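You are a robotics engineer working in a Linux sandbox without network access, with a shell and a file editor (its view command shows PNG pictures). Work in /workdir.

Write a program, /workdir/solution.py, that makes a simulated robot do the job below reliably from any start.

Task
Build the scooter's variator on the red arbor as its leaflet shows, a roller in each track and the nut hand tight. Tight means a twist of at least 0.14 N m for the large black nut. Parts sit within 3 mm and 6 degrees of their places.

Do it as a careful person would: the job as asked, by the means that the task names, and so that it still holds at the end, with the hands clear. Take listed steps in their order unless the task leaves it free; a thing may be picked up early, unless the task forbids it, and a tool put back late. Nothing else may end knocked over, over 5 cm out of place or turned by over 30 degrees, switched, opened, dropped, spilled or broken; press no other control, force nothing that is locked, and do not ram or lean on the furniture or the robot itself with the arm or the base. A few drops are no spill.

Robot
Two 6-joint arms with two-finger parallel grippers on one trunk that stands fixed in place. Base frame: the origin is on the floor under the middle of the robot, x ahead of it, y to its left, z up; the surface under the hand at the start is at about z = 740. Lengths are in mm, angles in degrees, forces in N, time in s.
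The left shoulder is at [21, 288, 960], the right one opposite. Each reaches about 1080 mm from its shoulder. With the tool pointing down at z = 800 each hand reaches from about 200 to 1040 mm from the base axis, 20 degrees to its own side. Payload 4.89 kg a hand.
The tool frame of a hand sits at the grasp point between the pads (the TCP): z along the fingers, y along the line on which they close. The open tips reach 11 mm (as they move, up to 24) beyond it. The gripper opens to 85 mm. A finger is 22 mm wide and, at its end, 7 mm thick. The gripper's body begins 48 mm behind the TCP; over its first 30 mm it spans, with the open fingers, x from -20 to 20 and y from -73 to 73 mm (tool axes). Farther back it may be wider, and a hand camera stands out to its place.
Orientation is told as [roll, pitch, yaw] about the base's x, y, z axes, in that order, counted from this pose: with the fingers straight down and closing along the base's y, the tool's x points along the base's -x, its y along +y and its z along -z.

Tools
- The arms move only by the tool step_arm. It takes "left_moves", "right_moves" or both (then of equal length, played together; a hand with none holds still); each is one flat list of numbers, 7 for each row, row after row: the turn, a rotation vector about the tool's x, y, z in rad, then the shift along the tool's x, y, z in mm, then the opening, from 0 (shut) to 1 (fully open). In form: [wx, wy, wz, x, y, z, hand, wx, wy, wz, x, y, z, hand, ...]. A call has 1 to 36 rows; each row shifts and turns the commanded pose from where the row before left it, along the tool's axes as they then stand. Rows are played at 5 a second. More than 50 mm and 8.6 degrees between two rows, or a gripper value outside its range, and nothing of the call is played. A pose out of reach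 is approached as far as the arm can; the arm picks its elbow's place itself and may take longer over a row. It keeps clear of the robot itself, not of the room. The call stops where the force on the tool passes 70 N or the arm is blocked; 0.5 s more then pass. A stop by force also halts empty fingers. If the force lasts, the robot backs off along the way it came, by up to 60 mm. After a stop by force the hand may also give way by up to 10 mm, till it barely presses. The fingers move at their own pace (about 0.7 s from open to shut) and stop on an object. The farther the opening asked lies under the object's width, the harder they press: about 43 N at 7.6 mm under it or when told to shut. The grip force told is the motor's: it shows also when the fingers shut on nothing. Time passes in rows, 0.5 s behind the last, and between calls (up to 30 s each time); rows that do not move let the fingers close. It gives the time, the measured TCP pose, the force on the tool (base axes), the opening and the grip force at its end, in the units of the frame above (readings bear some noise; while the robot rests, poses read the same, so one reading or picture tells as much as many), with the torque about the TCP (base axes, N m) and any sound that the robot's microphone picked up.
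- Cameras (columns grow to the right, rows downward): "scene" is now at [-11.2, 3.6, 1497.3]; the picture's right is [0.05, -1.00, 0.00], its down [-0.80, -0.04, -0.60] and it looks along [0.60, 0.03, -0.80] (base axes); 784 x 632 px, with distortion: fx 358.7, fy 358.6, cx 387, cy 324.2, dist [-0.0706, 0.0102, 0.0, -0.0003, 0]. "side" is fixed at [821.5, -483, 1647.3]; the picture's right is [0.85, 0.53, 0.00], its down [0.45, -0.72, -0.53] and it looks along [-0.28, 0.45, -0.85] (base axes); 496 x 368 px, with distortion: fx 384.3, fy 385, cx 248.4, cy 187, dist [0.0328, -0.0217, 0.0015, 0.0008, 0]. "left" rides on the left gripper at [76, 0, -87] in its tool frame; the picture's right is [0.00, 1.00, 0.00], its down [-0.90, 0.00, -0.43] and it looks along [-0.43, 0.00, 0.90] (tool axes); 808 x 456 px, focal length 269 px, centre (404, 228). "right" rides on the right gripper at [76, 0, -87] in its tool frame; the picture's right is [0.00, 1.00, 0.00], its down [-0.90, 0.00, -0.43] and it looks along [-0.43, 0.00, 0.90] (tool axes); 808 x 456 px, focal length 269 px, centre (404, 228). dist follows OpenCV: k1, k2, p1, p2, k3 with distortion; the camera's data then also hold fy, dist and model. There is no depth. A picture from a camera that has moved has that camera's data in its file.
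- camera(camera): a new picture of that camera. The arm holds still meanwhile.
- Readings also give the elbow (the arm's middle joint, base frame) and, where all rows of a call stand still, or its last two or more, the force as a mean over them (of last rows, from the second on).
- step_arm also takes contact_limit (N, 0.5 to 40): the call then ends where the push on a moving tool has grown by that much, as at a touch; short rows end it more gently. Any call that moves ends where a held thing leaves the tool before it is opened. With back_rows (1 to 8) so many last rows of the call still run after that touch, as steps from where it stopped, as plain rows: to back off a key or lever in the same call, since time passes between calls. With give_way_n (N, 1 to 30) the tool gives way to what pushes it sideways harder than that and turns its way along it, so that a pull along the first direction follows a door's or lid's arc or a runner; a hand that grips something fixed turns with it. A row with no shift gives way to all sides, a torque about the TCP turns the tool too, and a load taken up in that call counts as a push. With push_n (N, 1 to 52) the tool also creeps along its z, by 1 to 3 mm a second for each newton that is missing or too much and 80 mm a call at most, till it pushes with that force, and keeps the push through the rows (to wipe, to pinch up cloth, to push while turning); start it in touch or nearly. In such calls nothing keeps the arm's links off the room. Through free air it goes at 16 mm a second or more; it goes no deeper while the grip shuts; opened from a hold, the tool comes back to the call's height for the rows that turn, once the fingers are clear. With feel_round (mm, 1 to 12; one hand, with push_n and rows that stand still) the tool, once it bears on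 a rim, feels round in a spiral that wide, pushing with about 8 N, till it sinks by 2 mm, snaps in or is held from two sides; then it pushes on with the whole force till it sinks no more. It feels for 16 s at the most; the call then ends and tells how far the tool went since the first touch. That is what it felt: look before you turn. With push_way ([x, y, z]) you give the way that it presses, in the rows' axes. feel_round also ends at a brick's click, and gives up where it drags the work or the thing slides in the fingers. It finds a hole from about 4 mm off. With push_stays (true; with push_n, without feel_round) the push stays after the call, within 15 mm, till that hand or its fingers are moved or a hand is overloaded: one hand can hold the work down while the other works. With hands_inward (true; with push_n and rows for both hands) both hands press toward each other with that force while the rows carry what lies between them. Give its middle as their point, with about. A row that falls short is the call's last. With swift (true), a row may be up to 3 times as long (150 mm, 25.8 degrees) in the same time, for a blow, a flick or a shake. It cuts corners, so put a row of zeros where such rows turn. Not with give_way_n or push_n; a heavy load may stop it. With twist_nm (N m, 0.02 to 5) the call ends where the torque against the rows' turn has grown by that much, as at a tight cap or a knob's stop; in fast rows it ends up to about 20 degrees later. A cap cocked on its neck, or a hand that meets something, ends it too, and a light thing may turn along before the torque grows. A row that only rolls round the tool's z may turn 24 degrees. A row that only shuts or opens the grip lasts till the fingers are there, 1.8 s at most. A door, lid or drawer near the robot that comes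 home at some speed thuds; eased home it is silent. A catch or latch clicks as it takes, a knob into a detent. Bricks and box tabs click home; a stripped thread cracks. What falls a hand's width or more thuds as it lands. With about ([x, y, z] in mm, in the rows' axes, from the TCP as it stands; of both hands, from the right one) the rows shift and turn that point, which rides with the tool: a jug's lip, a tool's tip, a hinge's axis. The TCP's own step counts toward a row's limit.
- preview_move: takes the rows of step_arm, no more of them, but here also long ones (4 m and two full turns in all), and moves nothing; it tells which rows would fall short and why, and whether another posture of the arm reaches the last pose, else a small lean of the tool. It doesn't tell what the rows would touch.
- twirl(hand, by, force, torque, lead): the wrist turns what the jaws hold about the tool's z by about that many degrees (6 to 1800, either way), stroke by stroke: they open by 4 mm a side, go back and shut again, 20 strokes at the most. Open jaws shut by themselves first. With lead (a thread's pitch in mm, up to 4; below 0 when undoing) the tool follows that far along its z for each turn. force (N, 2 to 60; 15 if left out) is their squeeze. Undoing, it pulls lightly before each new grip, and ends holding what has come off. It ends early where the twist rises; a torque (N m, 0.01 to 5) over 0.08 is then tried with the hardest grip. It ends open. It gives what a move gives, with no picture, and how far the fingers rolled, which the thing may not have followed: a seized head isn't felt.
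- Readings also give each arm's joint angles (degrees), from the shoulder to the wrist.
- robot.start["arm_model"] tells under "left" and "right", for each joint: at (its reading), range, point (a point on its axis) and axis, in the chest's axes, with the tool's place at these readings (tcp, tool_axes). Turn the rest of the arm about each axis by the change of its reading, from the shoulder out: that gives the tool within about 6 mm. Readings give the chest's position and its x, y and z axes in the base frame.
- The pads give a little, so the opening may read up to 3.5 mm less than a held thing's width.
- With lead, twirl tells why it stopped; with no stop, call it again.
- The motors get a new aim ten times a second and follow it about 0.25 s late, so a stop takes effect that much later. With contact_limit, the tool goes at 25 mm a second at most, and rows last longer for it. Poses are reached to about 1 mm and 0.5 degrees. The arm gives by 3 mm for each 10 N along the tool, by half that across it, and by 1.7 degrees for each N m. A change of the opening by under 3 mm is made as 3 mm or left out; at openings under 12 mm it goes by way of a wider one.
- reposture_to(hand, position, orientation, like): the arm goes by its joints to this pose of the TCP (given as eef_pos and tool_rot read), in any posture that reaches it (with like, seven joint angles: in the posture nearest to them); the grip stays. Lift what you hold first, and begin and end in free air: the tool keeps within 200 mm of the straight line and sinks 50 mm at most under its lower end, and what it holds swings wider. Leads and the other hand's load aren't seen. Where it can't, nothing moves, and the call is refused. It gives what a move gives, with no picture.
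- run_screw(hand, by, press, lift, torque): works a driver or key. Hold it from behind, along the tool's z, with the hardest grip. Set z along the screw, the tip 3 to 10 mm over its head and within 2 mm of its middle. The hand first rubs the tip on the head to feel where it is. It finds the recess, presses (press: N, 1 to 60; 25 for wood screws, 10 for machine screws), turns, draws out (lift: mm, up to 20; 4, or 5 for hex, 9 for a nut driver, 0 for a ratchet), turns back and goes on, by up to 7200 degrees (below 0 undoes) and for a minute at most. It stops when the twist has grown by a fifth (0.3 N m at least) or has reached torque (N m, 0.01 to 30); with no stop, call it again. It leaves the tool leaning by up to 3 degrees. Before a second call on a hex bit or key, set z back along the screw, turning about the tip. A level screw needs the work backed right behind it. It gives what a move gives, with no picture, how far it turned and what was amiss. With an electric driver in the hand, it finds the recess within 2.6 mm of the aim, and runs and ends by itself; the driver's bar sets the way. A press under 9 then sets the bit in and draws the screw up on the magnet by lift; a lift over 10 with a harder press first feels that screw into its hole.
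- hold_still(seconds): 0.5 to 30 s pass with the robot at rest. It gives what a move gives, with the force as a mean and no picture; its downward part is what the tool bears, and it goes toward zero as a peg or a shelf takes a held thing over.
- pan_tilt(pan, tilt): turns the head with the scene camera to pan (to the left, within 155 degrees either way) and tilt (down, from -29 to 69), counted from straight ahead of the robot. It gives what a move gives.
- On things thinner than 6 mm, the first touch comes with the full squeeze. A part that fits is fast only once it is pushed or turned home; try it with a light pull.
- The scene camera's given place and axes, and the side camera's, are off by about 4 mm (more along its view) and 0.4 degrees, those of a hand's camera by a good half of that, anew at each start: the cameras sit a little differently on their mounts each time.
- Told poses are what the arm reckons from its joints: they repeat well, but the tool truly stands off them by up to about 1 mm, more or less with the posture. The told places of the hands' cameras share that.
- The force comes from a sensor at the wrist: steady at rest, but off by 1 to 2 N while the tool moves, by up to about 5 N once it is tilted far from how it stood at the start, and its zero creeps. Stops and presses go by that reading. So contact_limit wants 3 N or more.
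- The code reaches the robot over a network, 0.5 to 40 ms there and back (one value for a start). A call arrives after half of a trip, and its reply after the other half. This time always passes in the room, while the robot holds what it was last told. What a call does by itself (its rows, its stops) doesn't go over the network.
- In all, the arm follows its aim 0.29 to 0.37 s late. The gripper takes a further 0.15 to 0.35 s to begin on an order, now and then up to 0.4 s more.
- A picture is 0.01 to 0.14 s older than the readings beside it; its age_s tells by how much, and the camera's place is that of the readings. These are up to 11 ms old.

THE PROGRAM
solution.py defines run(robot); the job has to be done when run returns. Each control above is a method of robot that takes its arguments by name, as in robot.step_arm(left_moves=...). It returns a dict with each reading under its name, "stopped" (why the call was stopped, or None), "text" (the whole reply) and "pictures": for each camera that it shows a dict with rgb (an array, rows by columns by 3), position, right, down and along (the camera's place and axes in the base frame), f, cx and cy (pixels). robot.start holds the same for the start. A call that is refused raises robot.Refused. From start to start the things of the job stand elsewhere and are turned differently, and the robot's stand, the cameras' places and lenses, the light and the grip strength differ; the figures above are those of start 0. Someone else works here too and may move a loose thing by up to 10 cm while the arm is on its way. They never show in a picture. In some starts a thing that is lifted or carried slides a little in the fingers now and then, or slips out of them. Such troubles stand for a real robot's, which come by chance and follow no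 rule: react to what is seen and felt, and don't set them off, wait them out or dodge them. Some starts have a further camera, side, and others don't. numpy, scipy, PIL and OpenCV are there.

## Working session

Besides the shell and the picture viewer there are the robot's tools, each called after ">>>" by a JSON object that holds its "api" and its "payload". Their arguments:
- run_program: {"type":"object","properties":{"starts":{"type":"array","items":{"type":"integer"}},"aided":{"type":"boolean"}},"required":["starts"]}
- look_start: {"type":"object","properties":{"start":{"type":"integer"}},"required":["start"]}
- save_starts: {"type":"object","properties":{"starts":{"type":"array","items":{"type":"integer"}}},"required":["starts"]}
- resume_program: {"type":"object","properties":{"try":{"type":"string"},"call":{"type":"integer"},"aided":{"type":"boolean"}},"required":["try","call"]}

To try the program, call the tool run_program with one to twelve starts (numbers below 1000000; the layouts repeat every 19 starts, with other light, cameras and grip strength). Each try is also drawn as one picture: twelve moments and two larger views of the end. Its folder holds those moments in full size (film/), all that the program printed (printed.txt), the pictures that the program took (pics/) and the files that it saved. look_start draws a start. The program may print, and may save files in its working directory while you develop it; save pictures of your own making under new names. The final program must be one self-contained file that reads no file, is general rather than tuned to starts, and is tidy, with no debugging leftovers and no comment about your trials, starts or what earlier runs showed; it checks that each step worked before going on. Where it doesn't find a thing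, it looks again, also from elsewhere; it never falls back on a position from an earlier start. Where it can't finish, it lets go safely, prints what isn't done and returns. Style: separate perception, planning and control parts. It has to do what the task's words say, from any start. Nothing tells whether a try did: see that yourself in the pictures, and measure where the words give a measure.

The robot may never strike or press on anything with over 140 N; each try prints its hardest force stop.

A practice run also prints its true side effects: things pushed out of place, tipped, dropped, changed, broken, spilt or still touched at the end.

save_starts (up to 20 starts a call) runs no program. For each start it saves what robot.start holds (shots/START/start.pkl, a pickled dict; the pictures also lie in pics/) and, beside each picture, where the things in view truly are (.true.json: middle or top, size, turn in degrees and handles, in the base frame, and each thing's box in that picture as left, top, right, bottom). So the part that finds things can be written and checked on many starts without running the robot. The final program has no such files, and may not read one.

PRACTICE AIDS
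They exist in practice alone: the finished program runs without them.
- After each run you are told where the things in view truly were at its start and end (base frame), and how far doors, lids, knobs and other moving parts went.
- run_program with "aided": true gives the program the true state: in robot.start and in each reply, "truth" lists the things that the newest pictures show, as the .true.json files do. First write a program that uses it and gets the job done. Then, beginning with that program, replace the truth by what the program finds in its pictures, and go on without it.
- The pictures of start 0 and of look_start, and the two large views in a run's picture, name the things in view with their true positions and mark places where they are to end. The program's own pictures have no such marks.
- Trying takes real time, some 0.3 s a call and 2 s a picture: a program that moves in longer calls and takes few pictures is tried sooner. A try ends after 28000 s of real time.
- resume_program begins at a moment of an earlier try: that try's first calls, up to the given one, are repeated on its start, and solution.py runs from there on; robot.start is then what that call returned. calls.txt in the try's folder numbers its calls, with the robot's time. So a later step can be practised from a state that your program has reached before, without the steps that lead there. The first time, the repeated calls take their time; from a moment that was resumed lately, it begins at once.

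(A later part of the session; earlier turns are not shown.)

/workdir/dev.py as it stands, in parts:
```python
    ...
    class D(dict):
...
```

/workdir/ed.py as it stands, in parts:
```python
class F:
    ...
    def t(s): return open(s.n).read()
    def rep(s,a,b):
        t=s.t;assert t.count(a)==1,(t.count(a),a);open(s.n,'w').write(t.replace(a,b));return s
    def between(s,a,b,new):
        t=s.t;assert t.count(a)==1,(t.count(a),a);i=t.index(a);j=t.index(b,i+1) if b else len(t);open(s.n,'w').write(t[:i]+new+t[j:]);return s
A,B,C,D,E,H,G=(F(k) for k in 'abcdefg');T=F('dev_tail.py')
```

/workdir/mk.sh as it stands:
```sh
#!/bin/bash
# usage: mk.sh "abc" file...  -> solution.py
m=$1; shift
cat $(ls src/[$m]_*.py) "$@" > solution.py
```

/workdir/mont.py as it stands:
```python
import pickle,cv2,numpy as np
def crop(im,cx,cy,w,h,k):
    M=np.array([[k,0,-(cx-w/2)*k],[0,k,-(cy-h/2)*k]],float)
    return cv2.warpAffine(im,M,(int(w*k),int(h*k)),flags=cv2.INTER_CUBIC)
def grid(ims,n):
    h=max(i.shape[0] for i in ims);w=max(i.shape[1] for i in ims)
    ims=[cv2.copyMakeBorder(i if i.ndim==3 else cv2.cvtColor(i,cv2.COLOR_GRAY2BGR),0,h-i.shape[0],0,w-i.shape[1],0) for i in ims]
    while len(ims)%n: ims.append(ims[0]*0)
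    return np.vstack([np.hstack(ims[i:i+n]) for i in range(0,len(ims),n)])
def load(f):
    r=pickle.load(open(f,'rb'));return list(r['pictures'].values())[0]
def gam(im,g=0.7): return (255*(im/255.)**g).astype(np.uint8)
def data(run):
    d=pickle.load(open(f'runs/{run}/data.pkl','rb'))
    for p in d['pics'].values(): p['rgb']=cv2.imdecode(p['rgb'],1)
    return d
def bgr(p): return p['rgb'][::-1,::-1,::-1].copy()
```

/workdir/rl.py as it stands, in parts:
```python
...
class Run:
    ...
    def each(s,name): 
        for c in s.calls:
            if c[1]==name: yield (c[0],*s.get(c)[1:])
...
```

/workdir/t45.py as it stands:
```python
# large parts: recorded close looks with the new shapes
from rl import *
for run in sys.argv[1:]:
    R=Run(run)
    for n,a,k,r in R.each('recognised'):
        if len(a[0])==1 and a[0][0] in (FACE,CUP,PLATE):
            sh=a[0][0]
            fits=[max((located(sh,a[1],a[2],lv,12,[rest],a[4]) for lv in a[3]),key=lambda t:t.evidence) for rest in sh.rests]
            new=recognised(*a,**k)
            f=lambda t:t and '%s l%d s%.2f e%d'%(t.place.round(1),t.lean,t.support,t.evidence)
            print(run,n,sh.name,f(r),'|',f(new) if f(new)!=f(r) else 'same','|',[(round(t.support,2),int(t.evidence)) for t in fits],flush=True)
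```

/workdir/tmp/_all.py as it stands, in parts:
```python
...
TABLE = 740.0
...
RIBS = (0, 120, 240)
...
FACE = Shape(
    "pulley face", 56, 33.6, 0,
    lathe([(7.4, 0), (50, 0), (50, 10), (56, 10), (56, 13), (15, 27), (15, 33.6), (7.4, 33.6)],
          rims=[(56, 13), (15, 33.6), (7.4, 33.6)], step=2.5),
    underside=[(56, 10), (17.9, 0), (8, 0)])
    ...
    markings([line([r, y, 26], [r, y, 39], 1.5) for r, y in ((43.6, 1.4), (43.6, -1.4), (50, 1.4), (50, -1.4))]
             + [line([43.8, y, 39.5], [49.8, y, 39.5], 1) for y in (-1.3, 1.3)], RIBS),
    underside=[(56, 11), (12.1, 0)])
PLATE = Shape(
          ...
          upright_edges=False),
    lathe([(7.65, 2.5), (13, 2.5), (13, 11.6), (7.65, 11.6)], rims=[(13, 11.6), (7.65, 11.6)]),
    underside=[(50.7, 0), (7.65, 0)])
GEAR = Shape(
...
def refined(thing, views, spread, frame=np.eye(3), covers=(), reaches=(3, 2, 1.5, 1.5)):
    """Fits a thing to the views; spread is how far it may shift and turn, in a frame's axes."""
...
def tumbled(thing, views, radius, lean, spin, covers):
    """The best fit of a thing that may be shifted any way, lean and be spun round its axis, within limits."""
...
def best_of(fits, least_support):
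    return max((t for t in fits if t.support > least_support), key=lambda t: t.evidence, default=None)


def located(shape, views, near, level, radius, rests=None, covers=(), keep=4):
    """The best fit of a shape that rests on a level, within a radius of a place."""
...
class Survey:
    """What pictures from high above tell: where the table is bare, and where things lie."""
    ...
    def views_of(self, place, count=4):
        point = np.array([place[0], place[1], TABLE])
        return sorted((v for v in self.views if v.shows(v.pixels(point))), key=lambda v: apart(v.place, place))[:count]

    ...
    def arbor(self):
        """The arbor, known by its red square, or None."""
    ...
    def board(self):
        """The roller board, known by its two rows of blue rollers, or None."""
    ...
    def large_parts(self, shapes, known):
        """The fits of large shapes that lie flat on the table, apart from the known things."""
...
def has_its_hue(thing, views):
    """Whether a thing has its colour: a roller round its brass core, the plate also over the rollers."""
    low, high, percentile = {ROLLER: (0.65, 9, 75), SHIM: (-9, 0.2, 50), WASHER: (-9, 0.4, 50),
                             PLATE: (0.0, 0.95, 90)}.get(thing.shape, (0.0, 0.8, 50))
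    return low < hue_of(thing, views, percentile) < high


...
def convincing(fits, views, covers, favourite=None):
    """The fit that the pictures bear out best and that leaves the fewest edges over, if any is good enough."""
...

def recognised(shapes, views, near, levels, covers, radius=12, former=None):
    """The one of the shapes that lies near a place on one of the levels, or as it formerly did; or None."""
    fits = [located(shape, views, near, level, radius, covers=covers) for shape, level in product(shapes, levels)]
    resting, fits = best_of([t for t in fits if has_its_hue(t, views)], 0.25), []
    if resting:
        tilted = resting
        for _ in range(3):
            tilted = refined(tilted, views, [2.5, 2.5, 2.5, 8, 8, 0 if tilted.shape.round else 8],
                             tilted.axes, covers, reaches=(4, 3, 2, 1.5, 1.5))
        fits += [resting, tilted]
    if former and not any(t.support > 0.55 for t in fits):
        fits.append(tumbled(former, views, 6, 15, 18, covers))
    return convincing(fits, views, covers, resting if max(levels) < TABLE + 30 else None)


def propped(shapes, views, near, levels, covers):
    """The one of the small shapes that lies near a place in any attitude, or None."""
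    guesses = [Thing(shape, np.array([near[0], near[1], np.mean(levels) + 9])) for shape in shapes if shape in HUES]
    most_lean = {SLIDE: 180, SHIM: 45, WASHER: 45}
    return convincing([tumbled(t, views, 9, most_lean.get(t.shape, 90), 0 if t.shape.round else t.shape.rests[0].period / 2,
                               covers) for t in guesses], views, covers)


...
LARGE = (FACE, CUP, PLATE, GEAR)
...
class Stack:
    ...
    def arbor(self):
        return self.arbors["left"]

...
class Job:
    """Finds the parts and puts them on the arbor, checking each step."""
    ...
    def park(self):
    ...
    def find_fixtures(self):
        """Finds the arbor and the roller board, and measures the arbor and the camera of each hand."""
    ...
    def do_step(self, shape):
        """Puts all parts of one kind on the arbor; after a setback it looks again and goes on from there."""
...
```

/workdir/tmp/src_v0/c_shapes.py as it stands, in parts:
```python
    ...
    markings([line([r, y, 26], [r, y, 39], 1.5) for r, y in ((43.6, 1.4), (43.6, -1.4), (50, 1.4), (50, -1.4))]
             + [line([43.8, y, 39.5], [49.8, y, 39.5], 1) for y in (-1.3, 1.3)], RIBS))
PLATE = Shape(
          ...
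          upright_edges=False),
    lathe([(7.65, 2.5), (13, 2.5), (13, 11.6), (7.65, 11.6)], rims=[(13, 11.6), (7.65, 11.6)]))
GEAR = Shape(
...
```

```bash
cd /workdir && cat ed.py && cat rl.py && cat dev_tail.py && cat x_short.py && cat x_drop.py && cat x_flip.py && ls runs | tail -50
```

```text
class F:
    def __init__(s,k):
        import glob
        s.n=glob.glob('src/%s_*.py'%k)[0] if len(k)==1 else k
    @property
    def t(s): return open(s.n).read()
    def rep(s,a,b):
        t=s.t;assert t.count(a)==1,(t.count(a),a);open(s.n,'w').write(t.replace(a,b));return s
    def between(s,a,b,new):
        t=s.t;assert t.count(a)==1,(t.count(a),a);i=t.index(a);j=t.index(b,i+1) if b else len(t);open(s.n,'w').write(t[:i]+new+t[j:]);return s
A,B,C,D,E,H,G=(F(k) for k in 'abcdefg');T=F('dev_tail.py')
# offline access to a recorded run:  R=Run('019_start1'); R.call(n) -> (name,args,kw,result); R.view(n)
from dev import *
import os
M=use()
SH={v.name:v for v in vars(M).values() if isinstance(v,M.Shape)}
class Run:
    def __init__(s,run):
        s.dir=glob.glob('runs/%s*'%run)[0] if not os.path.isdir('runs/'+run) else 'runs/'+run
        s.start,s.log,s.calls=pickle.load(open(s.dir+'/log.pkl','rb'));s.cache={}
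    def truth(s,n):
        while s.log[n-1][0]!='camera': n-=1
        return s.log[n-1][2].get('truth') or []
    def rgb(s,n,side):
        fs=sorted((f for f in glob.glob(s.dir+'/pics/*.png') if '/000_' not in f),key=lambda f:int(f.split('/')[-1].split('_')[0]))
        f=fs[sum(c[0]=='camera' for c in s.log[:n])-1];assert side in f
        return cv2.imread(f)[...,::-1]
    def un(s,x):
        if isinstance(x,tuple) and x and isinstance(x[0],str):
            if x[0]=='#view':
                _,n,side,pose,w,mount,hue=x
                if n not in s.cache:
                    if len(s.cache)>24: s.cache.clear()
                    p=dict(s.log[n-1][2]['pictures'][side]);p['rgb']=s.rgb(n,side);s.cache[n]=v=M.View(p,pose,w,mount,hue);v.n=n;v.side=side
                return s.cache[n]
            if x[0]=='#thing': return M.Thing(SH[x[1]],*x[2:])
            if x[0]=='#shape': return SH[x[1]]
            if x[0]=='#stack':
                st=M.Stack(dict(zip(M.SIDES,s.un(x[1]))))
                for t in s.un(x[2]): st.parts[t.shape].append(t)
                return st
        if isinstance(x,list): return [s.un(y) for y in x]
        return x
    def get(s,c): return c[1],s.un(c[2]),{k:s.un(v) for k,v in c[3].items()},s.un(c[4])
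    def call(s,n,name=None): return s.get(min((c for c in s.calls if name in(None,c[1])),key=lambda c:abs(c[0]-n)))
    def each(s,name): 
        for c in s.calls:
            if c[1]==name: yield (c[0],*s.get(c)[1:])
def near_truth(R,n,p):
    t=min(R.truth(n) or [None],key=lambda t:t and np.linalg.norm(t['centre']-p));return t


# ---- development only
import pickle, time, traceback, sys
np.set_printoptions(suppress=True,legacy='1.25',linewidth=200)
SPENT={};CALLS=[];LOG=[];TRACE=[];TRUTH={}
def note(*a): TRACE.append('#%d '%len(LOG)+' '.join(str(x) for x in a))
class Recorder:
    def __init__(s,robot): s.robot=robot;s.start=robot.start;s.Refused=robot.Refused
    def __getattr__(s,name):
        def call(**kw):
            t0=time.time();r=getattr(s.robot,name)(**kw);SPENT[name]=SPENT.get(name,0)+time.time()-t0
            q={k:v for k,v in r.items() if k not in('text','pictures','arm_model')}
            if name=='camera': q['pictures']={k:{**p,'rgb':None} for k,p in r['pictures'].items()};TRUTH['now']=r.get('truth') or []
            else: q.pop('truth',None)
            LOG.append((name,kw,q))
            if r.get('stopped') and 'as much as was asked' not in r['stopped']: note('  STOP',r['stopped'][:110])
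            return r
        return call
def show(x,truth=True):
    if isinstance(x,Thing):
        t=min(TRUTH.get('now') or [None],key=lambda t:t and np.linalg.norm(t['centre']-x.place))
        tt=''
        if truth and t and np.linalg.norm(t['centre']-x.place)<25: tt=' ~%s%s y%d t%d'%(t['name'][-9:],(x.place-t['centre']).round(1).tolist(),t['yaw'],t['tilt'])
        return '<%s %s y%.1f l%.1f s%.2f%s>'%(x.shape.name.split()[-1],x.place.round(1).tolist(),x.yaw,x.lean,x.support,tt)
    if isinstance(x,Grasp): return '{%s %s w%.0f/%.0f c%.1f f%d}'%(x.side[0],x.pose.round(1).tolist()[:5],x.width,x.opening,x.cost,x.flip)
    if isinstance(x,Shape): return x.name.split()[-1]
    if isinstance(x,np.ndarray): return str(x.round(1).tolist())
    if isinstance(x,(list,tuple)): return '['+' '.join(show(y) for y in x)+']'
    if isinstance(x,float): return '%.1f'%x
    if isinstance(x,(View,Job,Hand,Stack)): return ''
    return str(x)
def traced(owner,name,args=True,extra=None):
    f=owner[name] if isinstance(owner,dict) else getattr(owner,name)
    def g(*a,**k):
        if args=='before': note(name,show(a[1:]))
        r=f(*a,**k)
        if args!='before': note(' ',name,show(a[1:2]) if args else '','->',show(r),extra(r,*a) if extra else '')
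        return r
    if isinstance(owner,dict): owner[name]=g
    else: setattr(owner,name,g)
G=globals()
for n in('do_step','pick','put_down','survey_table'): traced(Job,n,'before')
traced(Job,'examine');traced(Job,'check_hold',False,lambda r,j:show(j.hand.held))
traced(Job,'find_fixtures',False,lambda r,j:show([*j.stack.arbors.values(),j.board,*j.loose])+show([h.mount for h in j.hands.values()]))
traced(Hand,'feel_down',True,lambda r,h,*a:'%s F%s w%.1f'%(show(h.pose),h.reply[h.side+'_force'],h.width))
traced(Hand,'pinch',True,lambda r,h,*a:'%s w%.1f g%.1f F%s'%(a,h.width,h.reply[h.side+'_grip_force'],h.reply[h.side+'_force']) if not r else '')
traced(Hand,'twirl',True,lambda r,h,*a:'%s %s'%(show(h.pose),h.reply.get('fingers rolled')))
traced(G,'in_fingers',False,lambda r,t,v,*a:'w%.1f in tool %s'%(v.width,show(r.seen_from(v.pose).place)))
traced(G,'read_stack',False,lambda r,st,shape,vs,side:show(st.parts[shape]+(st.parts[CUP] if shape is ROLLER else st.parts[PLATE] if shape is SLIDE else [])))
_look=Hand.look
def look(s):
    v=_look(s);v.tag=(len(LOG),s.side,v.pose,v.width);v.hand=s;return v
Hand.look=look
def plain(x):
    if isinstance(x,View): return ('#view',*x.tag,x.hand.mount,x.hand.wood_hue)
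    if isinstance(x,Thing): return ('#thing',x.shape.name,x.place,x.axes,x.support,x.evidence)
    if isinstance(x,Shape): return ('#shape',x.name)
    if isinstance(x,Stack): return ('#stack',plain(list(x.arbors.values())),plain(x.things[1:]))
    if isinstance(x,Survey): return None
    if isinstance(x,(list,tuple)): return [plain(y) for y in x]
    return x
def kept(name):
    f=G[name]
    def g(*a,**k):
        p=plain(a);r=f(*a,**k);CALLS.append((len(LOG),name,p,{n:plain(v) for n,v in k.items()},plain(r)));return r
    G[name]=g
traced(G,'stray_on_stack',False);traced(Top,'best_edge',False);traced(Job,'feel_for_edge',False);traced(Job,'slide','before')
traced(G,'propped',False);traced(G,'caught_on_post',False);traced(Survey,'fallen_part')
for n in('caught_on_post','stray_on_stack','propped','recognised','in_fingers','still_in_fingers','read_stack'): kept(n)
_sv=Survey.__init__
def _svi(s,views): _sv(s,views);CALLS.append((len(LOG),'Survey',[plain(views)],{},None))
Survey.__init__=_svi
_init=Setback.__init__
def _noted(s,*a): note('SETBACK',*a);_init(s,*a)
Setback.__init__=_noted
_run=run
def run(robot):
    t0=time.time();c0=time.process_time()
    try: _run(Recorder(robot))
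    except Exception: print(traceback.format_exc()[-150:]);note(traceback.format_exc())
    finally:
        open('trace.txt','w').write('\n'.join(TRACE)+'\n')
        pickle.dump(({k:v for k,v in robot.start.items() if k!='pictures'},LOG,CALLS),open('log.pkl','wb'))
        print('calls',len(LOG),'real %.0f cpu %.0f'%(time.time()-t0,time.process_time()-c0),{k[:3]:round(v) for k,v in SPENT.items()},'setbacks',sum('SETBACK' in l for l in TRACE))

KINDS={s:0 for s in KINDS};KINDS[SHIM]=1
def build(self):
    self.park();self.hand=self.hands['left'];self.find_fixtures()
    for shape in (FACE,SHIM): self.do_step(shape)
Job.build=build
Job.undone=lambda self:[] if self.stack.parts[SHIM] else ['SHIM']

# ---- development only: lets parts fall on purpose
import random
DROP={'plan':None,'armed':False}
KINDS={FACE:.5,SHIM:0,SLEEVE:.4,CUP:.5,ROLLER:.22,PLATE:.5,SLIDE:.3,GEAR:.5,WASHER:.5,NUT:.6}
_put_in=Job.put_in
def put_in(self):
    if DROP['plan'] is None:
        DROP['rng']=random.Random(str(self.hand.robot.start['left_eef_pos'])+SALT);DROP['plan']={}
    s=self.hand.hold.shape
    if DROP['plan'].get(s,0)<min(2,LEAFLET[s].count) and DROP['rng'].random()<KINDS[s]:
        DROP['plan'][s]=DROP['plan'].get(s,0)+1;DROP['armed']=True
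    return _put_in(self)
Job.put_in=put_in
_play=Hand.play
def play(self,way,**o):
    if not DROP['armed']: return _play(self,way,**o)
    DROP['armed']=False
    k=DROP['rng'].randrange(0,max(sum(apart(p,way[-1])>35 for p in way),1));way=(list(way)+[way[-1]]*3)[:min(k+4,36)];rows=[]
    for i,(a,b) in enumerate(zip([self.aim,*way],way)):
        axes=tool_axes(a)
        rows+=[*Rotation.from_matrix(axes.T@tool_axes(b)).as_rotvec(),*((b-a)[:3]@axes),(self.opening if i<k else self.held_width+4)/85]
    self.reply=self.robot.step_arm(**{self.side+'_moves':[float(v) for v in rows]});self.aim=way[-1]
    self.opening,op=self.held_width+4,self.opening;_play(self,[self.aim]*2);self.opening=op
    note('DROP',self.hold.shape.name,k,show(self.pose));print('drop',self.hold.shape.name.split()[-1],end='; ')
    return 'left the tool'
Hand.play=play
SALT='b'

# ---- development only: turning experiment
def _run(robot):
    job=Job(robot);h=job.hands['left'];job.hand=h
    h.mount=np.array([0.4, 0.2, -3.8, 0.1, -0.2, -0.1])
    def st(t): print(t,h.pose.round(1).tolist(),h.reply['left_force'],'w',h.width,'g',h.reply['left_grip_force'])
    c=np.array([658.2,257.3,773.6])
    vs=[]
    for yaw in(-90,60):
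        h.move(make_pose(c+60*UP,yaw));vs.append(h.look())
    t=located(FACE,vs,c,TABLE+10,12);print(show(t));c[:2]=t.place[:2]
    def pose(yaw,pitch,w,depth):
        p=make_pose(c,yaw,pitch);corner=tool_axes(p)@[11,0,tip_reach(w)]
        return shifted(p,-corner-depth*UP)
    for yaw,w in((180-30,42),):
        yaw-=120
        h.opening=w;h.move(shifted(pose(yaw,-35,w,0),25*UP));h.set_fingers(w);h.line_up(shifted(pose(yaw,-35,w,0),4*UP))
        print(yaw,w,'depth',round(10-h.feel_down(pose(yaw,-35,w,10)[2],1.5,3.5),1));st('');h.look()
        pass
    print(h.pinch(35,12,1));st('pinch');h.look()
    h.rise(45);st('up');h.look()
    q=h.aim.copy();q[:2]=[460,225];q[3]=0;h.move(q)
    for p in(75,):
        q[4]=p;h.move(q.copy());st('turned');h.look()
    print(h.feel_down(TABLE+42,2,3.5));st('down')
    h.set_fingers(40);st('open');h.look()
    c0=h.aim[:3]+tool_axes(h.aim)@[11,0,22.4]
    def at(back,down,pitch):
        p=make_pose(c0+back*heading(0)-down*UP,0,pitch);return shifted(p,-tool_axes(p)@[11,0,22.4])
    for a in((13,7,30),(40,20,30),(65,30,30),(90,40,30),(110,40,30)):
        h.move(at(*a),6);st('back');h.look()
    h.move(make_pose([500,225,840]));h.look()
028_start110
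028_start111
028_start112
028_start113
028_start114
028_start115
028_start116
028_start117
028_start118
029_start111
030_start111
031_start111
032_start101
032_start106
032_start111
032_start113
032_start115
032_start117
033_start111
034_start101
034_start103
034_start106
034_start108
034_start111
034_start113
034_start115
034_start117
035_start119
035_start120
035_start121
035_start122
035_start123
035_start124
035_start125
035_start126
035_start127
035_start128
036_start128
036_start129
036_start130
036_start131
036_start132
036_start133
036_start134
036_start135
036_start136
036_start137
037_start103
038_start103
039_start103
```

```bash
cd /workdir && cat src/a_head.py src/f_hand.py
```

```text
"""Builds the scooter's variator on the red arbor, in the order of its leaflet.

The file has four parts: geometry, perception, planning and control.
Lengths are in mm, angles in degrees and forces in N.  A pose of a hand is the
vector [x, y, z, yaw, pitch, roll]; its yaw is not wrapped, since the wrist
cannot turn all the way round.
"""
from dataclasses import dataclass, field, replace
from functools import cached_property, lru_cache
from itertools import groupby, product

import cv2
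import numpy as np
from scipy import ndimage
from scipy.spatial.transform import Rotation

# =============================================================================
# Geometry
# =============================================================================

UP = np.array([0.0, 0.0, 1.0])
TOOL_DOWN = np.diag([-1.0, 1.0, -1.0])
SIDES = ("left", "right")
TABLE = 740.0

CELL, MAP_CORNER, MAP_SIZE = 2.0, np.array([200.0, -760.0]), (480, 760)
MAP = MAP_CORNER + CELL * np.stack(np.indices(MAP_SIZE), axis=-1)


def turn(axes, *angles):
    """Rotation matrix for turns about the named axes (capitals: moving axes)."""
    return Rotation.from_euler(axes, angles if len(angles) > 1 else angles[0], degrees=True).as_matrix()


def unit(v):
    return v / np.maximum(np.linalg.norm(v, axis=-1, keepdims=True), 1e-9)


def heading(angle):
    a = np.radians(angle)
    return np.stack([np.cos(a), np.sin(a), np.zeros_like(a)], axis=-1)


def bearing(v):
    return np.degrees(np.arctan2(v[..., 1], v[..., 0]))


def slant(v):
    """The angle of a unit vector against the upright."""
    return float(np.degrees(np.arccos(np.clip(v[2], -1, 1))))


def wrap(angle, period=360.0):
    return (angle + period / 2) % period - period / 2


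def apart(a, b):
    """Distance of two places, seen from above."""
    return float(np.hypot(a[0] - b[0], a[1] - b[1]))


def cells(points):
    """The map's rows and columns under these points."""
    index = np.clip(np.round((points[..., :2] - MAP_CORNER) / CELL).astype(int), 0, np.array(MAP_SIZE) - 1)
    return index[..., 0], index[..., 1]


def hull_of(region):
    """The corners of the smallest convex figure round a region of the map."""
    return cv2.convexHull(MAP[region].astype(np.float32))[:, 0]


def enclosed(corners):
    """The region of the map within a convex figure."""
    spots = np.column_stack(cells(corners)[::-1]).astype(np.int32)
    return cv2.fillConvexPoly(np.zeros(MAP_SIZE, np.uint8), spots, 1).astype(bool)


def depth_within(region):
    """For each cell of a region of the map, how far it lies from the region's border."""
    return CELL * cv2.distanceTransform(region.astype(np.uint8), cv2.DIST_L2, 5)


def widened(heights, by):
    size = 2 * int(round(by / CELL)) + 1
    return cv2.dilate(heights, cv2.getStructuringElement(cv2.MORPH_ELLIPSE if by < 12 else cv2.MORPH_RECT, (size, size)))


def make_pose(place, yaw=0.0, pitch=0.0, roll=0.0):
    return np.array([*place, yaw, pitch, roll], float)


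def tool_axes(pose):
    return Rotation.from_euler("ZYX", pose[..., 3:], degrees=True).as_matrix() @ TOOL_DOWN


def shifted(pose, by):
    return make_pose(pose[:3] + by, *pose[3:])


def at_height(pose, z):
    return make_pose([pose[0], pose[1], z], *pose[3:])


def rolled(pose, by):
    """A pose turned round the line of its fingers."""
    axes = turn("ZYX", *pose[3:]) @ turn("z", by)
    return make_pose(pose[:3], *(pose[3:] + wrap(Rotation.from_matrix(axes).as_euler("ZYX", degrees=True) - pose[3:])))


def tip_reach(width):
    """How far the finger tips reach beyond the TCP at an opening."""
    return float(np.interp(width, [0, 13, 21, 30, 38.5, 48, 59, 72, 85],
                           [23.6, 24.1, 24.1, 23.5, 22.5, 21.1, 18.9, 15.4, 10.8]))



# =============================================================================
# Control: one hand
# =============================================================================

TOUCHED, SLIPPED = "as much as was asked", "left the tool"
TWIST_REACHED, CAME_OFF = "torque asked for", "come off"
BUMP = 20.0  # the force at which a careful move ends


class Setback(Exception):
    """Something did not go as planned; a fresh look and another try may mend it."""


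class Fall(Setback):
    """A part has fallen out of the fingers."""


class GiveUp(Exception):
    """The job cannot be finished."""


class Hand:
    """Moves one hand, keeps track of its commanded pose and of what it holds."""

    def __init__(self, robot, side):
        self.robot, self.side, self.reply = robot, side, robot.start
        self.arm = Arm(robot.start, side)
        self.aim = np.zeros(6)
        self.aim = self.pose
        self.opening = self.width
        self.mount, self.wood_hue = np.zeros(6), 0.0
        self.hold, self.held_width, self.first_view = None, 0.0, None

    @property
    def width(self):
        return self.reply[self.side + "_grip_width"]

    @property
    def pose(self):
        roll, pitch, yaw = self.reply[self.side + "_tool_rot"]
        return make_pose(self.reply[self.side + "_eef_pos"], self.aim[3] + wrap(yaw - self.aim[3]), pitch, roll)

    @property
    def held(self):
        return self.hold.carried_to(self.pose)

    @property
    def grips(self):
        """Whether the fingers press on something as wide as what they are to hold."""
        return self.reply[self.side + "_grip_force"] > 4 and abs(self.width - self.held_width) < 3.5

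    def play(self, way, **options):
        """Sends the poses of a way as rows; gives the reason if the call was stopped."""
        rows = []
        for a, b in zip([self.aim, *way], way):
            axes = tool_axes(a)
            rows += [*Rotation.from_matrix(axes.T @ tool_axes(b)).as_rotvec(), *((b - a)[:3] @ axes),
                     min(self.opening / 85, 1.0)]
        self.reply = self.robot.step_arm(**{self.side + "_moves": [float(v) for v in rows]}, **options)
        stop = self.reply["stopped"] or ""
        self.aim = way[-1]
        if TOUCHED in stop and apart(self.aim, self.pose) < 3:
            self.aim = at_height(self.aim, self.pose[2])
        elif stop:
            self.aim = self.arm.unwound([self.pose])[0]
        return stop

    def settle_aim(self):
        """Takes over where the tool has come to be, as far as that is beyond its usual play."""
        miss, play = self.pose - self.aim, np.array([0.9, 0.9, 0.9, 0.45, 0.45, 0.45])
        self.aim = self.aim + miss - np.clip(miss, -play, play)

    def follow(self, way, touch=0.0, careful=False):
        """Goes along a way in free air, or up to a touch of a given force; makes sure of its load."""
        trail, options = [self.aim], {"contact_limit": touch or BUMP} if touch or careful else {}
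        for first in range(0, len(way), 36):
            trail += way[first:first + 36]
            stop = self.play(way[first:first + 36], **options)
            strayed = np.abs(self.pose - self.aim).max() > 8
            if not touch:
                self.settle_aim()
            if SLIPPED in stop or (self.hold and not self.grips):
                self.play([self.aim] * 3)
                if self.hold and self.grips:
                    raise Setback("a part has slid in the fingers")
                self.hold = None
                raise Fall("a part has slipped out of the fingers")
            if touch and TOUCHED in stop:
                return
            if stop or strayed:
                self.arm.unreached.append(way[-1])
                self.back_off(trail)
                raise Setback(f"the {self.side} arm did not get there")

    def back_off(self, trail):
        """Feels its way a few rows back."""
        reached = int(np.argmin(np.linalg.norm(np.array(trail) - self.aim, axis=1)))
        back = [self.aim, *trail[max(reached - 5, 0):max(reached, 1)][::-1]]
        self.play([pose for a, b in zip(back, back[1:]) for pose in straight(a, b, 20)][:36], contact_limit=BUMP)
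        self.aim = self.arm.unwound([self.pose])[0]

    def move(self, goal, step=30):
        self.follow(straight(self.aim, goal, step))

    def rise(self, by):
        self.move(shifted(self.aim, by * UP), 15)

    def line_up(self, goal):
        """Moves to a pose and takes out what the finger tips then stand off to the side."""
        self.move(goal)
        for _ in range(2):
            miss = (self.pose[:3] - goal[:3] + 22 * (tool_axes(self.pose) - tool_axes(goal))[:, 2]) * [1, 1, 0]
            if np.abs(miss).max() < 0.55:
                return
            self.aim = shifted(goal, miss)
            self.move(goal)

    def feel_down(self, z, step=3.0, limit=4.5):
        """Sinks to a height or till it touches, making sure of an early touch; tells by how much it fell short."""
        for push, left in ((limit, 0.0), (limit + 2.5, 6.0)):
            if self.aim[2] > z + left:
                self.follow(straight(self.aim, at_height(self.aim, z), step), touch=push)
        return self.pose[2] - z

    def set_fingers(self, opening):
        self.opening = max(opening, 0.0)
        self.play([self.aim] * 3)

    def narrow(self, opening):
        """Narrows the empty fingers, rising by as much as their tips come down."""
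        self.opening = opening
        self.follow([shifted(self.aim, max(tip_reach(opening) - tip_reach(self.width), 0) * UP)] * 2)

    def pinch(self, width, squeeze, press):
        """Closes the fingers on a thing of a known width, aiming deeper by press; tells whether they hold it."""
        self.held_width = width
        if press:
            self.play([shifted(self.aim, -press * UP)])
        self.set_fingers(width - squeeze)
        held = self.grips
        self.held_width = self.width
        return held

    def let_go(self, slack):
        self.hold = None
        self.set_fingers(self.held_width + slack)

    def look(self):
        self.play([self.aim])
        picture = self.robot.camera(camera=self.side)["pictures"][self.side]
        return View(picture, self.pose, self.width, self.mount, self.wood_hue)

    def twirl(self, by, **options):
        """Turns what lies between the fingers; gives the reason if it stopped early."""
        self.hold = None
        self.reply = self.robot.twirl(hand=self.side, by=by, **options)
        self.aim, self.opening = self.arm.unwound([self.pose])[0], self.width
        return self.reply["stopped"] or ""
```

```bash
cd /workdir && cat > tmp/e.py <<'EOF'
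from ed import *
C.rep(''' for y in (-1.3, 1.3)], RIBS),
    underside=[(56, 11), (12.1, 0)])''',''' for y in (-1.3, 1.3)], RIBS))''')
C.rep(''' rims=[(13, 11.6), (7.65, 11.6)]),
    underside=[(50.7, 0), (7.65, 0)])''',''' rims=[(13, 11.6), (7.65, 11.6)]))''')
D.between('def recognised(','def propped(','''def recognised(shapes, views, near, levels, covers, radius=12, former=None):
    """The one of the shapes that lies near a place on one of the levels, or as it formerly did; or None."""
    def level_and_tilted(rests):
        fits = [located(shape, views, near, level, radius, rests, covers) for shape, level in product(shapes, levels)]
        level = tilted = best_of([t for t in fits if has_its_hue(t, views)], 0.25)
        if level is None:
            return []
        for _ in range(3):
            tilted = refined(tilted, views, [2.5, 2.5, 2.5, 8, 8, 0 if tilted.shape.round else 8],
                             tilted.axes, covers, reaches=(4, 3, 2, 1.5, 1.5))
        return [level, tilted]

    ways_up = [[rest] for rest in FACE.rests] if FACE in shapes else [None]
    fits = max(map(level_and_tilted, ways_up), key=lambda pair: max((t.evidence for t in pair), default=-np.inf))
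    favourite = fits[0] if fits and max(levels) < TABLE + 30 else None
    if former and not any(t.support > 0.55 for t in fits):
        fits.append(tumbled(former, views, 6, 15, 18, covers))
    return convincing(fits, views, covers, favourite)


''')
EOF
PYTHONPATH=. python3 tmp/e.py && cat dev.py | head -30 && time python3 t45.py 026_start6 036_start128 034_start103 036_start130 2>&1 | cut -c1-220
```

```text
import sys,glob,pickle,time
from mont import *
def use(*mods):
    src=''.join(open(f).read() for f in sorted(glob.glob('src/*.py')) if not mods or f[4] in mods)
    open('tmp/_all.py','w').write(src)
    sys.path.insert(0,'tmp'); sys.modules.pop('_all',None)
    import _all
    sys._getframe(1).f_globals.update({k:v for k,v in vars(_all).items() if not k.startswith('__')})
    return _all
def draw(view,outlines,centre,w=120,h=None,k=4,text=None,g=0.7):
    h=h or w
    c=view.pixels(np.array(centre,float)) if len(centre)==3 else np.array(centre,float)
    im=gam(crop(view.rgb[...,::-1].astype(np.uint8).copy(),c[0],c[1],w,h,k),g)
    for o,col in zip(outlines,[(0,0,255),(0,255,0),(255,0,255),(255,255,0)]*9):
        for q in view.pixels(o[:,:3]):
            cv2.circle(im,tuple(((q-c+[w/2,h/2])*k*4).round().astype(int)),3,col,-1,cv2.LINE_AA,2)
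    im=im[::-1,::-1].copy()
    if text: cv2.putText(im,text,(4,14),0,0.45,(0,255,255),1)
    return im
def views(run):
    d=data(run);V=sys.modules['_all'].View
    class D(dict):
        def __missing__(s,n):
            p=d['pics'][n];s[n]=V(p,p['pose'],p['width'],p.get('mount',np.zeros(6)));s[n].truth=p.get('truth');return s[n]
    r=D();r.names=list(d['pics']);r.d=d;return r
def state(f): return pickle.load(open('runs/'+f,'rb'))
def out(t,v,covers=()): return sys.modules['_all'].carried(t.outline(v,covers),t.axes,t.place)
def write(ims,n=3,f='a'): cv2.imwrite('tmp/%s.png'%f,grid(ims,n))
026_start6 180 pulley face [493.5 177.2 756.2] l0 s0.84 e209 | same | [(0.84, 209), (0.35, 4)]
026_start6 273 pulley face [540.2 113.7 764.9] l9 s0.85 e206 | same | [(0.31, -7), (0.36, 10)]
026_start6 370 pulley face [487.7 124.6 764.1] l8 s0.83 e200 | same | [(0.34, 3), (0.39, 18)]
026_start6 470 roller cup [576.7 410.1 759.7] l0 s0.65 e326 | same | [(0.65, 326)]
026_start6 888 ramp plate [688.4 164.1 745.7] l0 s0.69 e281 | same | [(0.69, 281)]
026_start6 981 ramp plate [661.5 130.3 753.4] l9 s0.65 e244 | same | [(0.37, 29)]
036_start128 244 pulley face [489.8 132.9 756. ] l0 s0.88 e214 | same | [(0.88, 214), (0.29, -15)]
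036_start128 360 roller cup [829.8 437.  759.7] l0 s0.63 e284 | same | [(0.63, 284)]
036_start128 695 ramp plate [741.5 261.2 745.3] l0 s0.71 e295 | same | [(0.71, 295)]
036_start128 725 ramp plate [741.6 261.3 745.5] l0 s0.71 e302 | same | [(0.71, 302)]
036_start128 827 ramp plate [585.  198.1 757.5] l8 s0.71 e299 | same | [(0.39, 40)]
034_start103 199 pulley face [556.9 226.1 756.3] l0 s0.88 e215 | same | [(0.88, 215), (0.29, -16)]
034_start103 293 pulley face [657.6 256.4 767. ] l2 s0.56 e88 | [658.  257.5 756.6] l179 s0.74 e165 | [(0.23, -37), (0.74, 165)]
034_start103 309 pulley face [657.7 256.8 767.6] l2 s0.60 e101 | [658.2 257.6 756.4] l179 s0.72 e154 | [(0.24, -35), (0.72, 154)]
034_start103 325 pulley face [657.9 256.5 767.5] l1 s0.61 e106 | [658.  257.1 756.3] l179 s0.70 e149 | [(0.23, -38), (0.7, 149)]
034_start103 341 pulley face [657.8 256.8 767.5] l1 s0.60 e101 | [658.1 257.4 756.5] l179 s0.72 e155 | [(0.22, -44), (0.72, 155)]
034_start103 357 pulley face [657.9 257.1 767.4] l0 s0.59 e96 | [658.1 257.3 756.7] l179 s0.71 e151 | [(0.23, -38), (0.71, 151)]
034_start103 373 pulley face [657.9 257.1 767.6] l0 s0.58 e94 | [658.1 257.4 756.5] l179 s0.71 e149 | [(0.21, -44), (0.71, 149)]
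034_start103 391 pulley face [657.7 257.1 767.5] l0 s0.59 e99 | [657.9 257.2 756.5] l179 s0.72 e156 | [(0.23, -37), (0.72, 156)]
034_start103 407 pulley face [657.7 257.2 767.5] l0 s0.60 e100 | [658.  257.3 756.4] l179 s0.71 e153 | [(0.23, -39), (0.71, 153)]
036_start130 159 pulley face [497.4 125.5 755.7] l0 s0.87 e211 | same | [(0.87, 211), (0.27, -23)]
036_start130 273 roller cup [527.3 353.5 759.2] l0 s0.64 e312 | same | [(0.64, 312)]
036_start130 497 ramp plate [668.5 134.8 745.4] l0 s0.58 e199 | same | [(0.58, 199)]
036_start130 582 ramp plate [665.9 127.4 745. ] l0 s0.57 e191 | same | [(0.57, 191)]
real	0m59.231s
user	0m40.487s
sys	0m0.760s
```

```bash
cd /workdir && cat t40.py; cat > t46.py <<'EOF'
# first surveys: large parts with attitudes
from rl import *
for run in sys.argv[1:]:
    R=Run(run)
    for n,a,k,r in R.each('Survey'):
        S=Survey(a[0]);known=[S.arbor(),S.board()]
        fits=S.large_parts(LARGE,[t for t in known if t])
        o=[]
        for sh in LARGE:
            t=best_of([t for t in fits if t.shape is sh],0)
            o.append('%s %s'%(sh.name[-5:],t and 'l%d s%.2f e%d'%(t.lean,t.support,t.evidence)))
            if sh is FACE and t: o.append(str([(round(u.support,2),int(u.evidence)) for u in [located(FACE,S.views_of(t.place),t.place,TABLE,16,[rest]) for rest in FACE.rests]]))
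        print(run,n,*o,flush=True)
        if len(sys.argv)>2: break
EOF
time python3 t46.py 036_start128 036_start129 036_start130 036_start131 036_start132 036_start133 036_start134 036_start135 036_start136 036_start137 035_start119 035_start120 035_start121 035_start122; python3 t46.py 034_start103
```

```text
# first surveys of runs -> cache of maps
from rl import *
out={}
for run in sys.argv[1:]:
    try:
        R=Run(run)
        cs=[c for c in R.calls if c[1]=='Survey']
        sv=Survey(R.get(cs[0])[1][0])
    except Exception as e: print(run,e);continue
    known=[sv.arbor(),sv.board()]
    fits=sv.large_parts(LARGE,known)
    for sh in LARGE:
        b=best_of([t for t in fits if t.shape is sh and t.support>0.25],0)
        if b: known.append(b)
    spots=sv.small_spots(known)
    pickle.dump(dict(bare=sv.bare,table=sv.table,tint=sv.tint.astype(np.float16),foot=footprint(known),old=sv.clutter(known),spots=[(s.place,s.merit) for s in spots],truth=R.start.get('truth')),open('tmp/sv_%s.pkl'%run,'wb'))
    print(run,len(known),flush=True)
036_start128 40  face l0 s0.83 e294 [(0.82, 290), (0.46, 74)] r cup l0 s0.57 e487 plate l0 s0.30 e-43  gear l0 s0.40 e75
036_start129 40  face l0 s0.83 e404 [(0.83, 403), (0.45, 99)] r cup l0 s0.58 e332 plate l0 s0.67 e554  gear l0 s0.40 e66
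036_start130 40  face l0 s0.81 e302 [(0.81, 299), (0.43, 60)] r cup l0 s0.58 e443 plate l0 s0.67 e553  gear l0 s0.42 e92
036_start131 40  face l0 s0.76 e344 [(0.76, 346), (0.35, 12)] r cup l0 s0.60 e553 plate l0 s0.64 e502  gear l0 s0.47 e139
036_start132 40  face l0 s0.82 e276 [(0.78, 364), (0.43, 73)] r cup l0 s0.59 e529 plate l0 s0.70 e618  gear l0 s0.34 e6
036_start133 40  face l0 s0.78 e360 [(0.77, 357), (0.33, -3)] r cup l0 s0.60 e374 plate l0 s0.60 e393  gear l0 s0.36 e31
036_start134 40  face l0 s0.78 e322 [(0.78, 322), (0.5, 117)] r cup l0 s0.59 e513 plate l0 s0.64 e504  gear l0 s0.45 e119
036_start135 40  face l0 s0.70 e297 [(0.7, 295), (0.38, 42)] r cup l0 s0.61 e482 plate l0 s0.59 e430  gear l0 s0.43 e99
036_start136 40  face l0 s0.72 e315 [(0.72, 311), (0.29, -29)] r cup l0 s0.56 e343 plate l0 s0.59 e427  gear l0 s0.48 e128
036_start137 40  face l0 s0.80 e353 [(0.8, 357), (0.36, 21)] r cup l0 s0.59 e392 plate l0 s0.65 e430  gear l0 s0.48 e148
035_start119 40  face l0 s0.81 e327 [(0.81, 325), (0.45, 77)] r cup l0 s0.64 e429 plate l0 s0.67 e482  gear l0 s0.39 e55
035_start120 40  face l0 s0.84 e310 [(0.84, 309), (0.39, 38)] r cup l0 s0.59 e532 plate l0 s0.66 e483  gear l0 s0.36 e28
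035_start121 40  face l0 s0.83 e402 [(0.83, 402), (0.4, 55)] r cup l0 s0.59 e474 plate l0 s0.68 e566  gear l0 s0.46 e124
035_start122 40  face l0 s0.82 e393 [(0.82, 399), (0.36, 25)] r cup l0 s0.57 e484 plate l0 s0.61 e468  gear l0 s0.48 e145
034_start103 40  face l0 s0.83 e401 [(0.83, 404), (0.42, 78)] r cup l0 s0.57 e484 plate l0 s0.64 e522  gear l0 s0.43 e102
034_start103 285  face l180 s0.69 e266 [(0.41, 59), (0.68, 260)] r cup l0 s0.57 e425 plate None  gear l0 s0.41 e81
real	4m43.209s
user	3m22.567s
sys	0m3.962s
```

```bash
cd /workdir && cat > x_face.py <<'EOF'

def build(self):
    self.park();self.hand=self.hands['left'];self.find_fixtures()
    for shape in (FACE,): self.do_step(shape)
Job.build=build
Job.undone=lambda self:[] if self.stack.parts[FACE] else ['FACE']
EOF
./mk.sh a-g dev_tail.py x_face.py && python3 -c "import solution"
```

```text
(no output)
```

>>> {"api": "resume_program", "payload": {"try": "034_start103", "call": 293, "aided": true}}

```text
start 103: the program ran to its end; ended at 1325 s after 430 calls; force stops 0; side effects: none; picture: runs/040_start103/film.png
truly, at the start (base frame, mm): vaned pulley face middle [557.0, 226.0, 757.0], turned 11.0 degrees; ribbed roller cup middle [604.0, 403.0, 760.0], turned 159.0 degrees; notched ramp plate middle [720.0, 236.0, 746.0], turned -9.0 degrees; starter gear middle [775.0, 116.0, 745.0], turned -180.0 degrees; wide copper shim middle [674.0, -74.0, 760.0], turned -85.0 degrees; steel drive sleeve middle [692.0, -281.0, 751.0], turned 6.0 degrees; gold washer middle [683.0, -176.0, 760.0], turned -85.0 degrees; blue roller weight middle [498.0, -95.0, 759.0], turned 5.0 degrees; blue roller weight middle [504.0, -165.0, 759.0], turned 5.0 degrees; blue roller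 weight middle [510.0, -234.0, 759.0], turned 5.0 degrees; blue roller weight middle [547.0, -90.0, 759.0], turned 5.0 degrees; blue roller weight middle [554.0, -160.0, 759.0], turned 5.0 degrees; blue roller weight middle [560.0, -230.0, 759.0], turned 5.0 degrees; cream slide piece middle [680.0, 92.0, 759.0], turned -119.0 degrees; cream slide piece middle [489.0, -125.0, 759.0], turned -175.0 degrees; cream slide piece middle [755.0, 38.0, 749.0], turned 133.0 degrees
truly, at the end (base frame, mm): vaned pulley face middle [643.0, 66.0, 793.0], turned 141.0 degrees; ribbed roller cup middle [604.0, 403.0, 760.0], turned 159.0 degrees; notched ramp plate middle [722.0, 236.0, 746.0], turned -9.0 degrees; starter gear middle [775.0, 116.0, 745.0], turned -180.0 degrees; wide copper shim middle [674.0, -74.0, 760.0], turned -85.0 degrees; steel drive sleeve middle [692.0, -281.0, 751.0], turned 6.0 degrees; gold washer middle [683.0, -176.0, 760.0], turned -85.0 degrees; blue roller weight middle [498.0, -95.0, 759.0], turned 5.0 degrees; blue roller weight middle [504.0, -165.0, 759.0], turned 5.0 degrees; blue roller weight middle [510.0, -234.0, 759.0], turned 5.0 degrees; blue roller weight middle [547.0, -90.0, 759.0], turned 5.0 degrees; blue roller weight middle [554.0, -160.0, 759.0], turned 5.0 degrees; blue roller weight middle [560.0, -230.0, 759.0], turned 5.0 degrees; cream slide piece middle [475.0, 122.0, 749.0], turned -19.0 degrees; cream slide piece middle [489.0, -125.0, 759.0], turned -175.0 degrees; cream slide piece middle [495.0, 39.0, 749.0], turned 124.0 degrees
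The variator is built and its nut is hand tight.
calls 430 real 1059 cpu 258 {'ste': 677, 'cam': 82} setbacks 5
```

```bash
cd /workdir && cut -c1-230 runs/040_start103/trace.txt
```

```text
#0 survey_table []
#59   find_fixtures  -> None [<arbor [643.3, 66.2, 811.0] y-5.9 l0.0 s0.76> <arbor [643.6, 66.5, 811.8] y-6.0 l0.0 s0.75> <board [600.8, -156.3, 752.5] y5.1 l0.0 s0.83> <face [658.8, 258.0, 756.8] y0.6 l180.0 s0.71> <cup [604.9, 4
#59 do_step [face]
#65   examine [[676.1, -74.2]] -> <shim [674.4, -73.8, 759.2] y-5.7 l0.0 s0.72> 
#71   examine [[685.3, -177.3]] -> <washer [683.6, -176.2, 759.7] y-5.1 l0.0 s0.73> 
#77   examine [[554.0, -162.0]] -> <roller [553.8, -159.9, 758.8] y6.1 l0.1 s0.69> 
#83   examine [[504.0, -166.0]] -> <roller [504.0, -164.4, 758.9] y6.0 l0.1 s0.69> 
#89   examine [[498.0, -94.0]] -> <roller [497.7, -94.8, 758.4] y5.1 l0.0 s0.72> 
#95   examine [[548.0, -90.0]] -> <roller [547.5, -90.1, 759.0] y5.0 l0.1 s0.70> 
#102   propped  -> <piece [645.5, 223.6, 779.5] y-188.6 l105.7 s0.51> 
#102   examine [[642.0, 220.0]] -> <piece [645.5, 223.6, 779.5] y-188.6 l105.7 s0.51> 
#109   examine [[496.0, 38.0]] -> <piece [495.5, 38.3, 747.8] y122.5 l0.1 s0.60> 
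#115   examine [[476.0, 122.0]] -> <piece [475.0, 122.0, 748.2] y-19.3 l0.0 s0.62> 
#124   examine [[512.0, -234.0]] -> <roller [511.3, -234.2, 759.5] y5.8 l0.0 s0.73> 
#130   examine [[562.0, -230.0]] -> <roller [561.0, -229.5, 759.4] y4.2 l0.0 s0.67> 
#136   examine [[490.0, -126.0]] -> <piece [490.7, -126.0, 758.4] y-20.9 l98.1 s0.42> 
#145   propped  -> None 
#145   examine [[608.0, 256.0]] -> None 
#155   examine [[882.0, -206.0]] -> <nut [881.7, -205.7, 746.5] y27.2 l0.1 s0.69> 
#163   examine [[692.0, -280.0]] -> <sleeve [692.4, -280.9, 751.3] y3.3 l90.0 s0.48> 
#163 survey_table []
#203   fallen_part [plate] -> <plate [638.8, -9.7, 786.2] y0.9 l44.5 s0.21> 
#209   examine [[658.8, 258.0, 756.8]] -> <face [658.2, 257.4, 756.8] y2.4 l179.9 s0.75> 
#215   examine [[645.5, 223.6, 779.5]] -> <piece [644.3, 221.8, 779.7] y-177.9 l109.8 s0.49> 
#215 pick [{l [631.6, 221.4, 800.4, 2.1, -35.0] w25/39 c4.6 f90}]
#219 SETBACK the slide piece is not to be seen under the hand
#225   examine [[658.2, 257.4, 756.8]] -> <face [658.2, 257.4, 756.5] y1.7 l179.9 s0.71> 
#231   examine [[644.3, 221.8, 779.7]] -> <piece [644.1, 217.3, 777.1] y64.4 l110.3 s0.52> 
#231 pick [{l [632.1, 223.1, 800.2, -25.6, -35.0] w22/36 c4.9 f90}]
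#235 SETBACK the slide piece is not to be seen under the hand
#241   examine [[658.2, 257.4, 756.5]] -> <face [658.2, 257.5, 756.9] y1.7 l179.9 s0.73> 
#247   propped  -> None 
#247   examine [[644.1, 217.3, 777.1]] -> None 
#247 SETBACK the slide piece is not where it was
#253   examine [[658.2, 257.5, 756.9]] -> <face [658.1, 257.3, 756.6] y1.7 l179.9 s0.71> 
#253 pick [{l [654.2, 257.5, 791.1, -3.8, -35.0] w34/42 c0.0 f110}]
#260   feel_down [791.1] -> -0.0 [655.5, 257.9, 791.1, -3.9, -34.9, 0.3] F[1.0, 0.1, -0.4] w42.4
#261   pinch [34] -> True 
#263   in_fingers  -> <face [659.0, 258.0, 756.6] y156.1 l180.0 s0.47 ~lley face[1.0, -0.0, -0.4] y-73 t180> w33.6 in tool [17.1, 0.2, 30.4]
#264 put_down [110]
#266   feel_down [781.2] -> 5.0 [522.5, 257.5, 786.2, -3.4, 75.2, 0.7] F[-1.7, -3.0, 0.2] w33.6
#276   propped  -> None 
#276   examine [[488.9, 260.1, 756.8]] -> None 
#276 SETBACK the pulley face is not where it was
#276 survey_table []
#315   fallen_part [face] -> <face [518.7, 257.7, 756.2] y-120.0 l0.2 s0.84 ~lley face[-0.3, -0.3, -0.8] y-109 t0> 
#321   examine [[488.0, -124.0]] -> <piece [490.5, -125.1, 760.0] y-19.1 l101.5 s0.52 ~ide piece[1.5, -0.1, 1.0] y-175 t100> 
#330   examine [[518.7, 257.7, 756.2]] -> <face [519.3, 258.2, 756.1] y2.3 l0.1 s0.88 ~lley face[0.3, 0.2, -0.9] y-109 t0> 
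#330 pick [{l [519.3, 258.2, 790.9, 0.0, 0.1] w30/44 c0.0 f0}]
#336   feel_down [790.9] -> 0.2 [519.3, 258.6, 791.1, -0.0, 0.1, -0.1] F[-0.3, 0.1, 0.7] w43.2
#337   pinch [29.5] -> True 
#339   in_fingers  -> <face [519.5, 258.4, 756.2] y140.0 l0.1 s0.87 ~lley face[-0.5, 0.4, -0.8] y-112 t0> w28.8 in tool [-0.3, 0.1, 35.5]
#341   STOP stopped in row 8 (left hand): the held thing left the tool; the commanded pose is now the measured one
#342 SETBACK a part has slipped out of the fingers
#348   read_stack  -> [] []
#360   read_stack  -> [] []
#360   stray_on_stack  -> None 
#360 survey_table []
#399   fallen_part [face] -> <face [573.6, 220.7, 756.6] y120.0 l0.7 s0.84 ~lley face[-0.4, -0.3, -0.4] y142 t0> 
#406   examine [[573.6, 220.7, 756.6]] -> <face [574.0, 221.2, 756.4] y-0.0 l0.1 s0.88 ~lley face[0.0, 0.2, -0.6] y142 t0> 
#406 pick [{l [574.1, 221.3, 791.1, -6.6, 0.0] w30/44 c0.0 f0}]
#412   feel_down [791.1] -> -0.2 [573.4, 220.4, 790.9, -6.7, 0.0, 0.0] F[-0.1, -0.3, 0.2] w43.6
#413   pinch [29.5] -> True 
#415   in_fingers  -> <face [574.2, 220.2, 756.3] y153.3 l0.2 s0.85 ~lley face[0.2, 0.2, -0.7] y151 t0> w28.4 in tool [-0.8, -0.0, 36.9]
#419   check_hold  -> [0.1 0.0] <face [642.8, 65.6, 906.3] y144.2 l0.2 s0.79 ~lley face[-0.2, -0.4, -0.7] y142 t0>
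#421   feel_down [836.2] -> -1.3 [642.7, 65.7, 834.9, -15.8, 0.1, 0.2] F[0.7, -0.8, -1.5] w28.4
#429   read_stack  -> [] [<face [642.9, 66.2, 792.3] y174.1 l0.2 s0.80 ~lley face[-0.1, 0.2, -0.7] y141 t0>]
```

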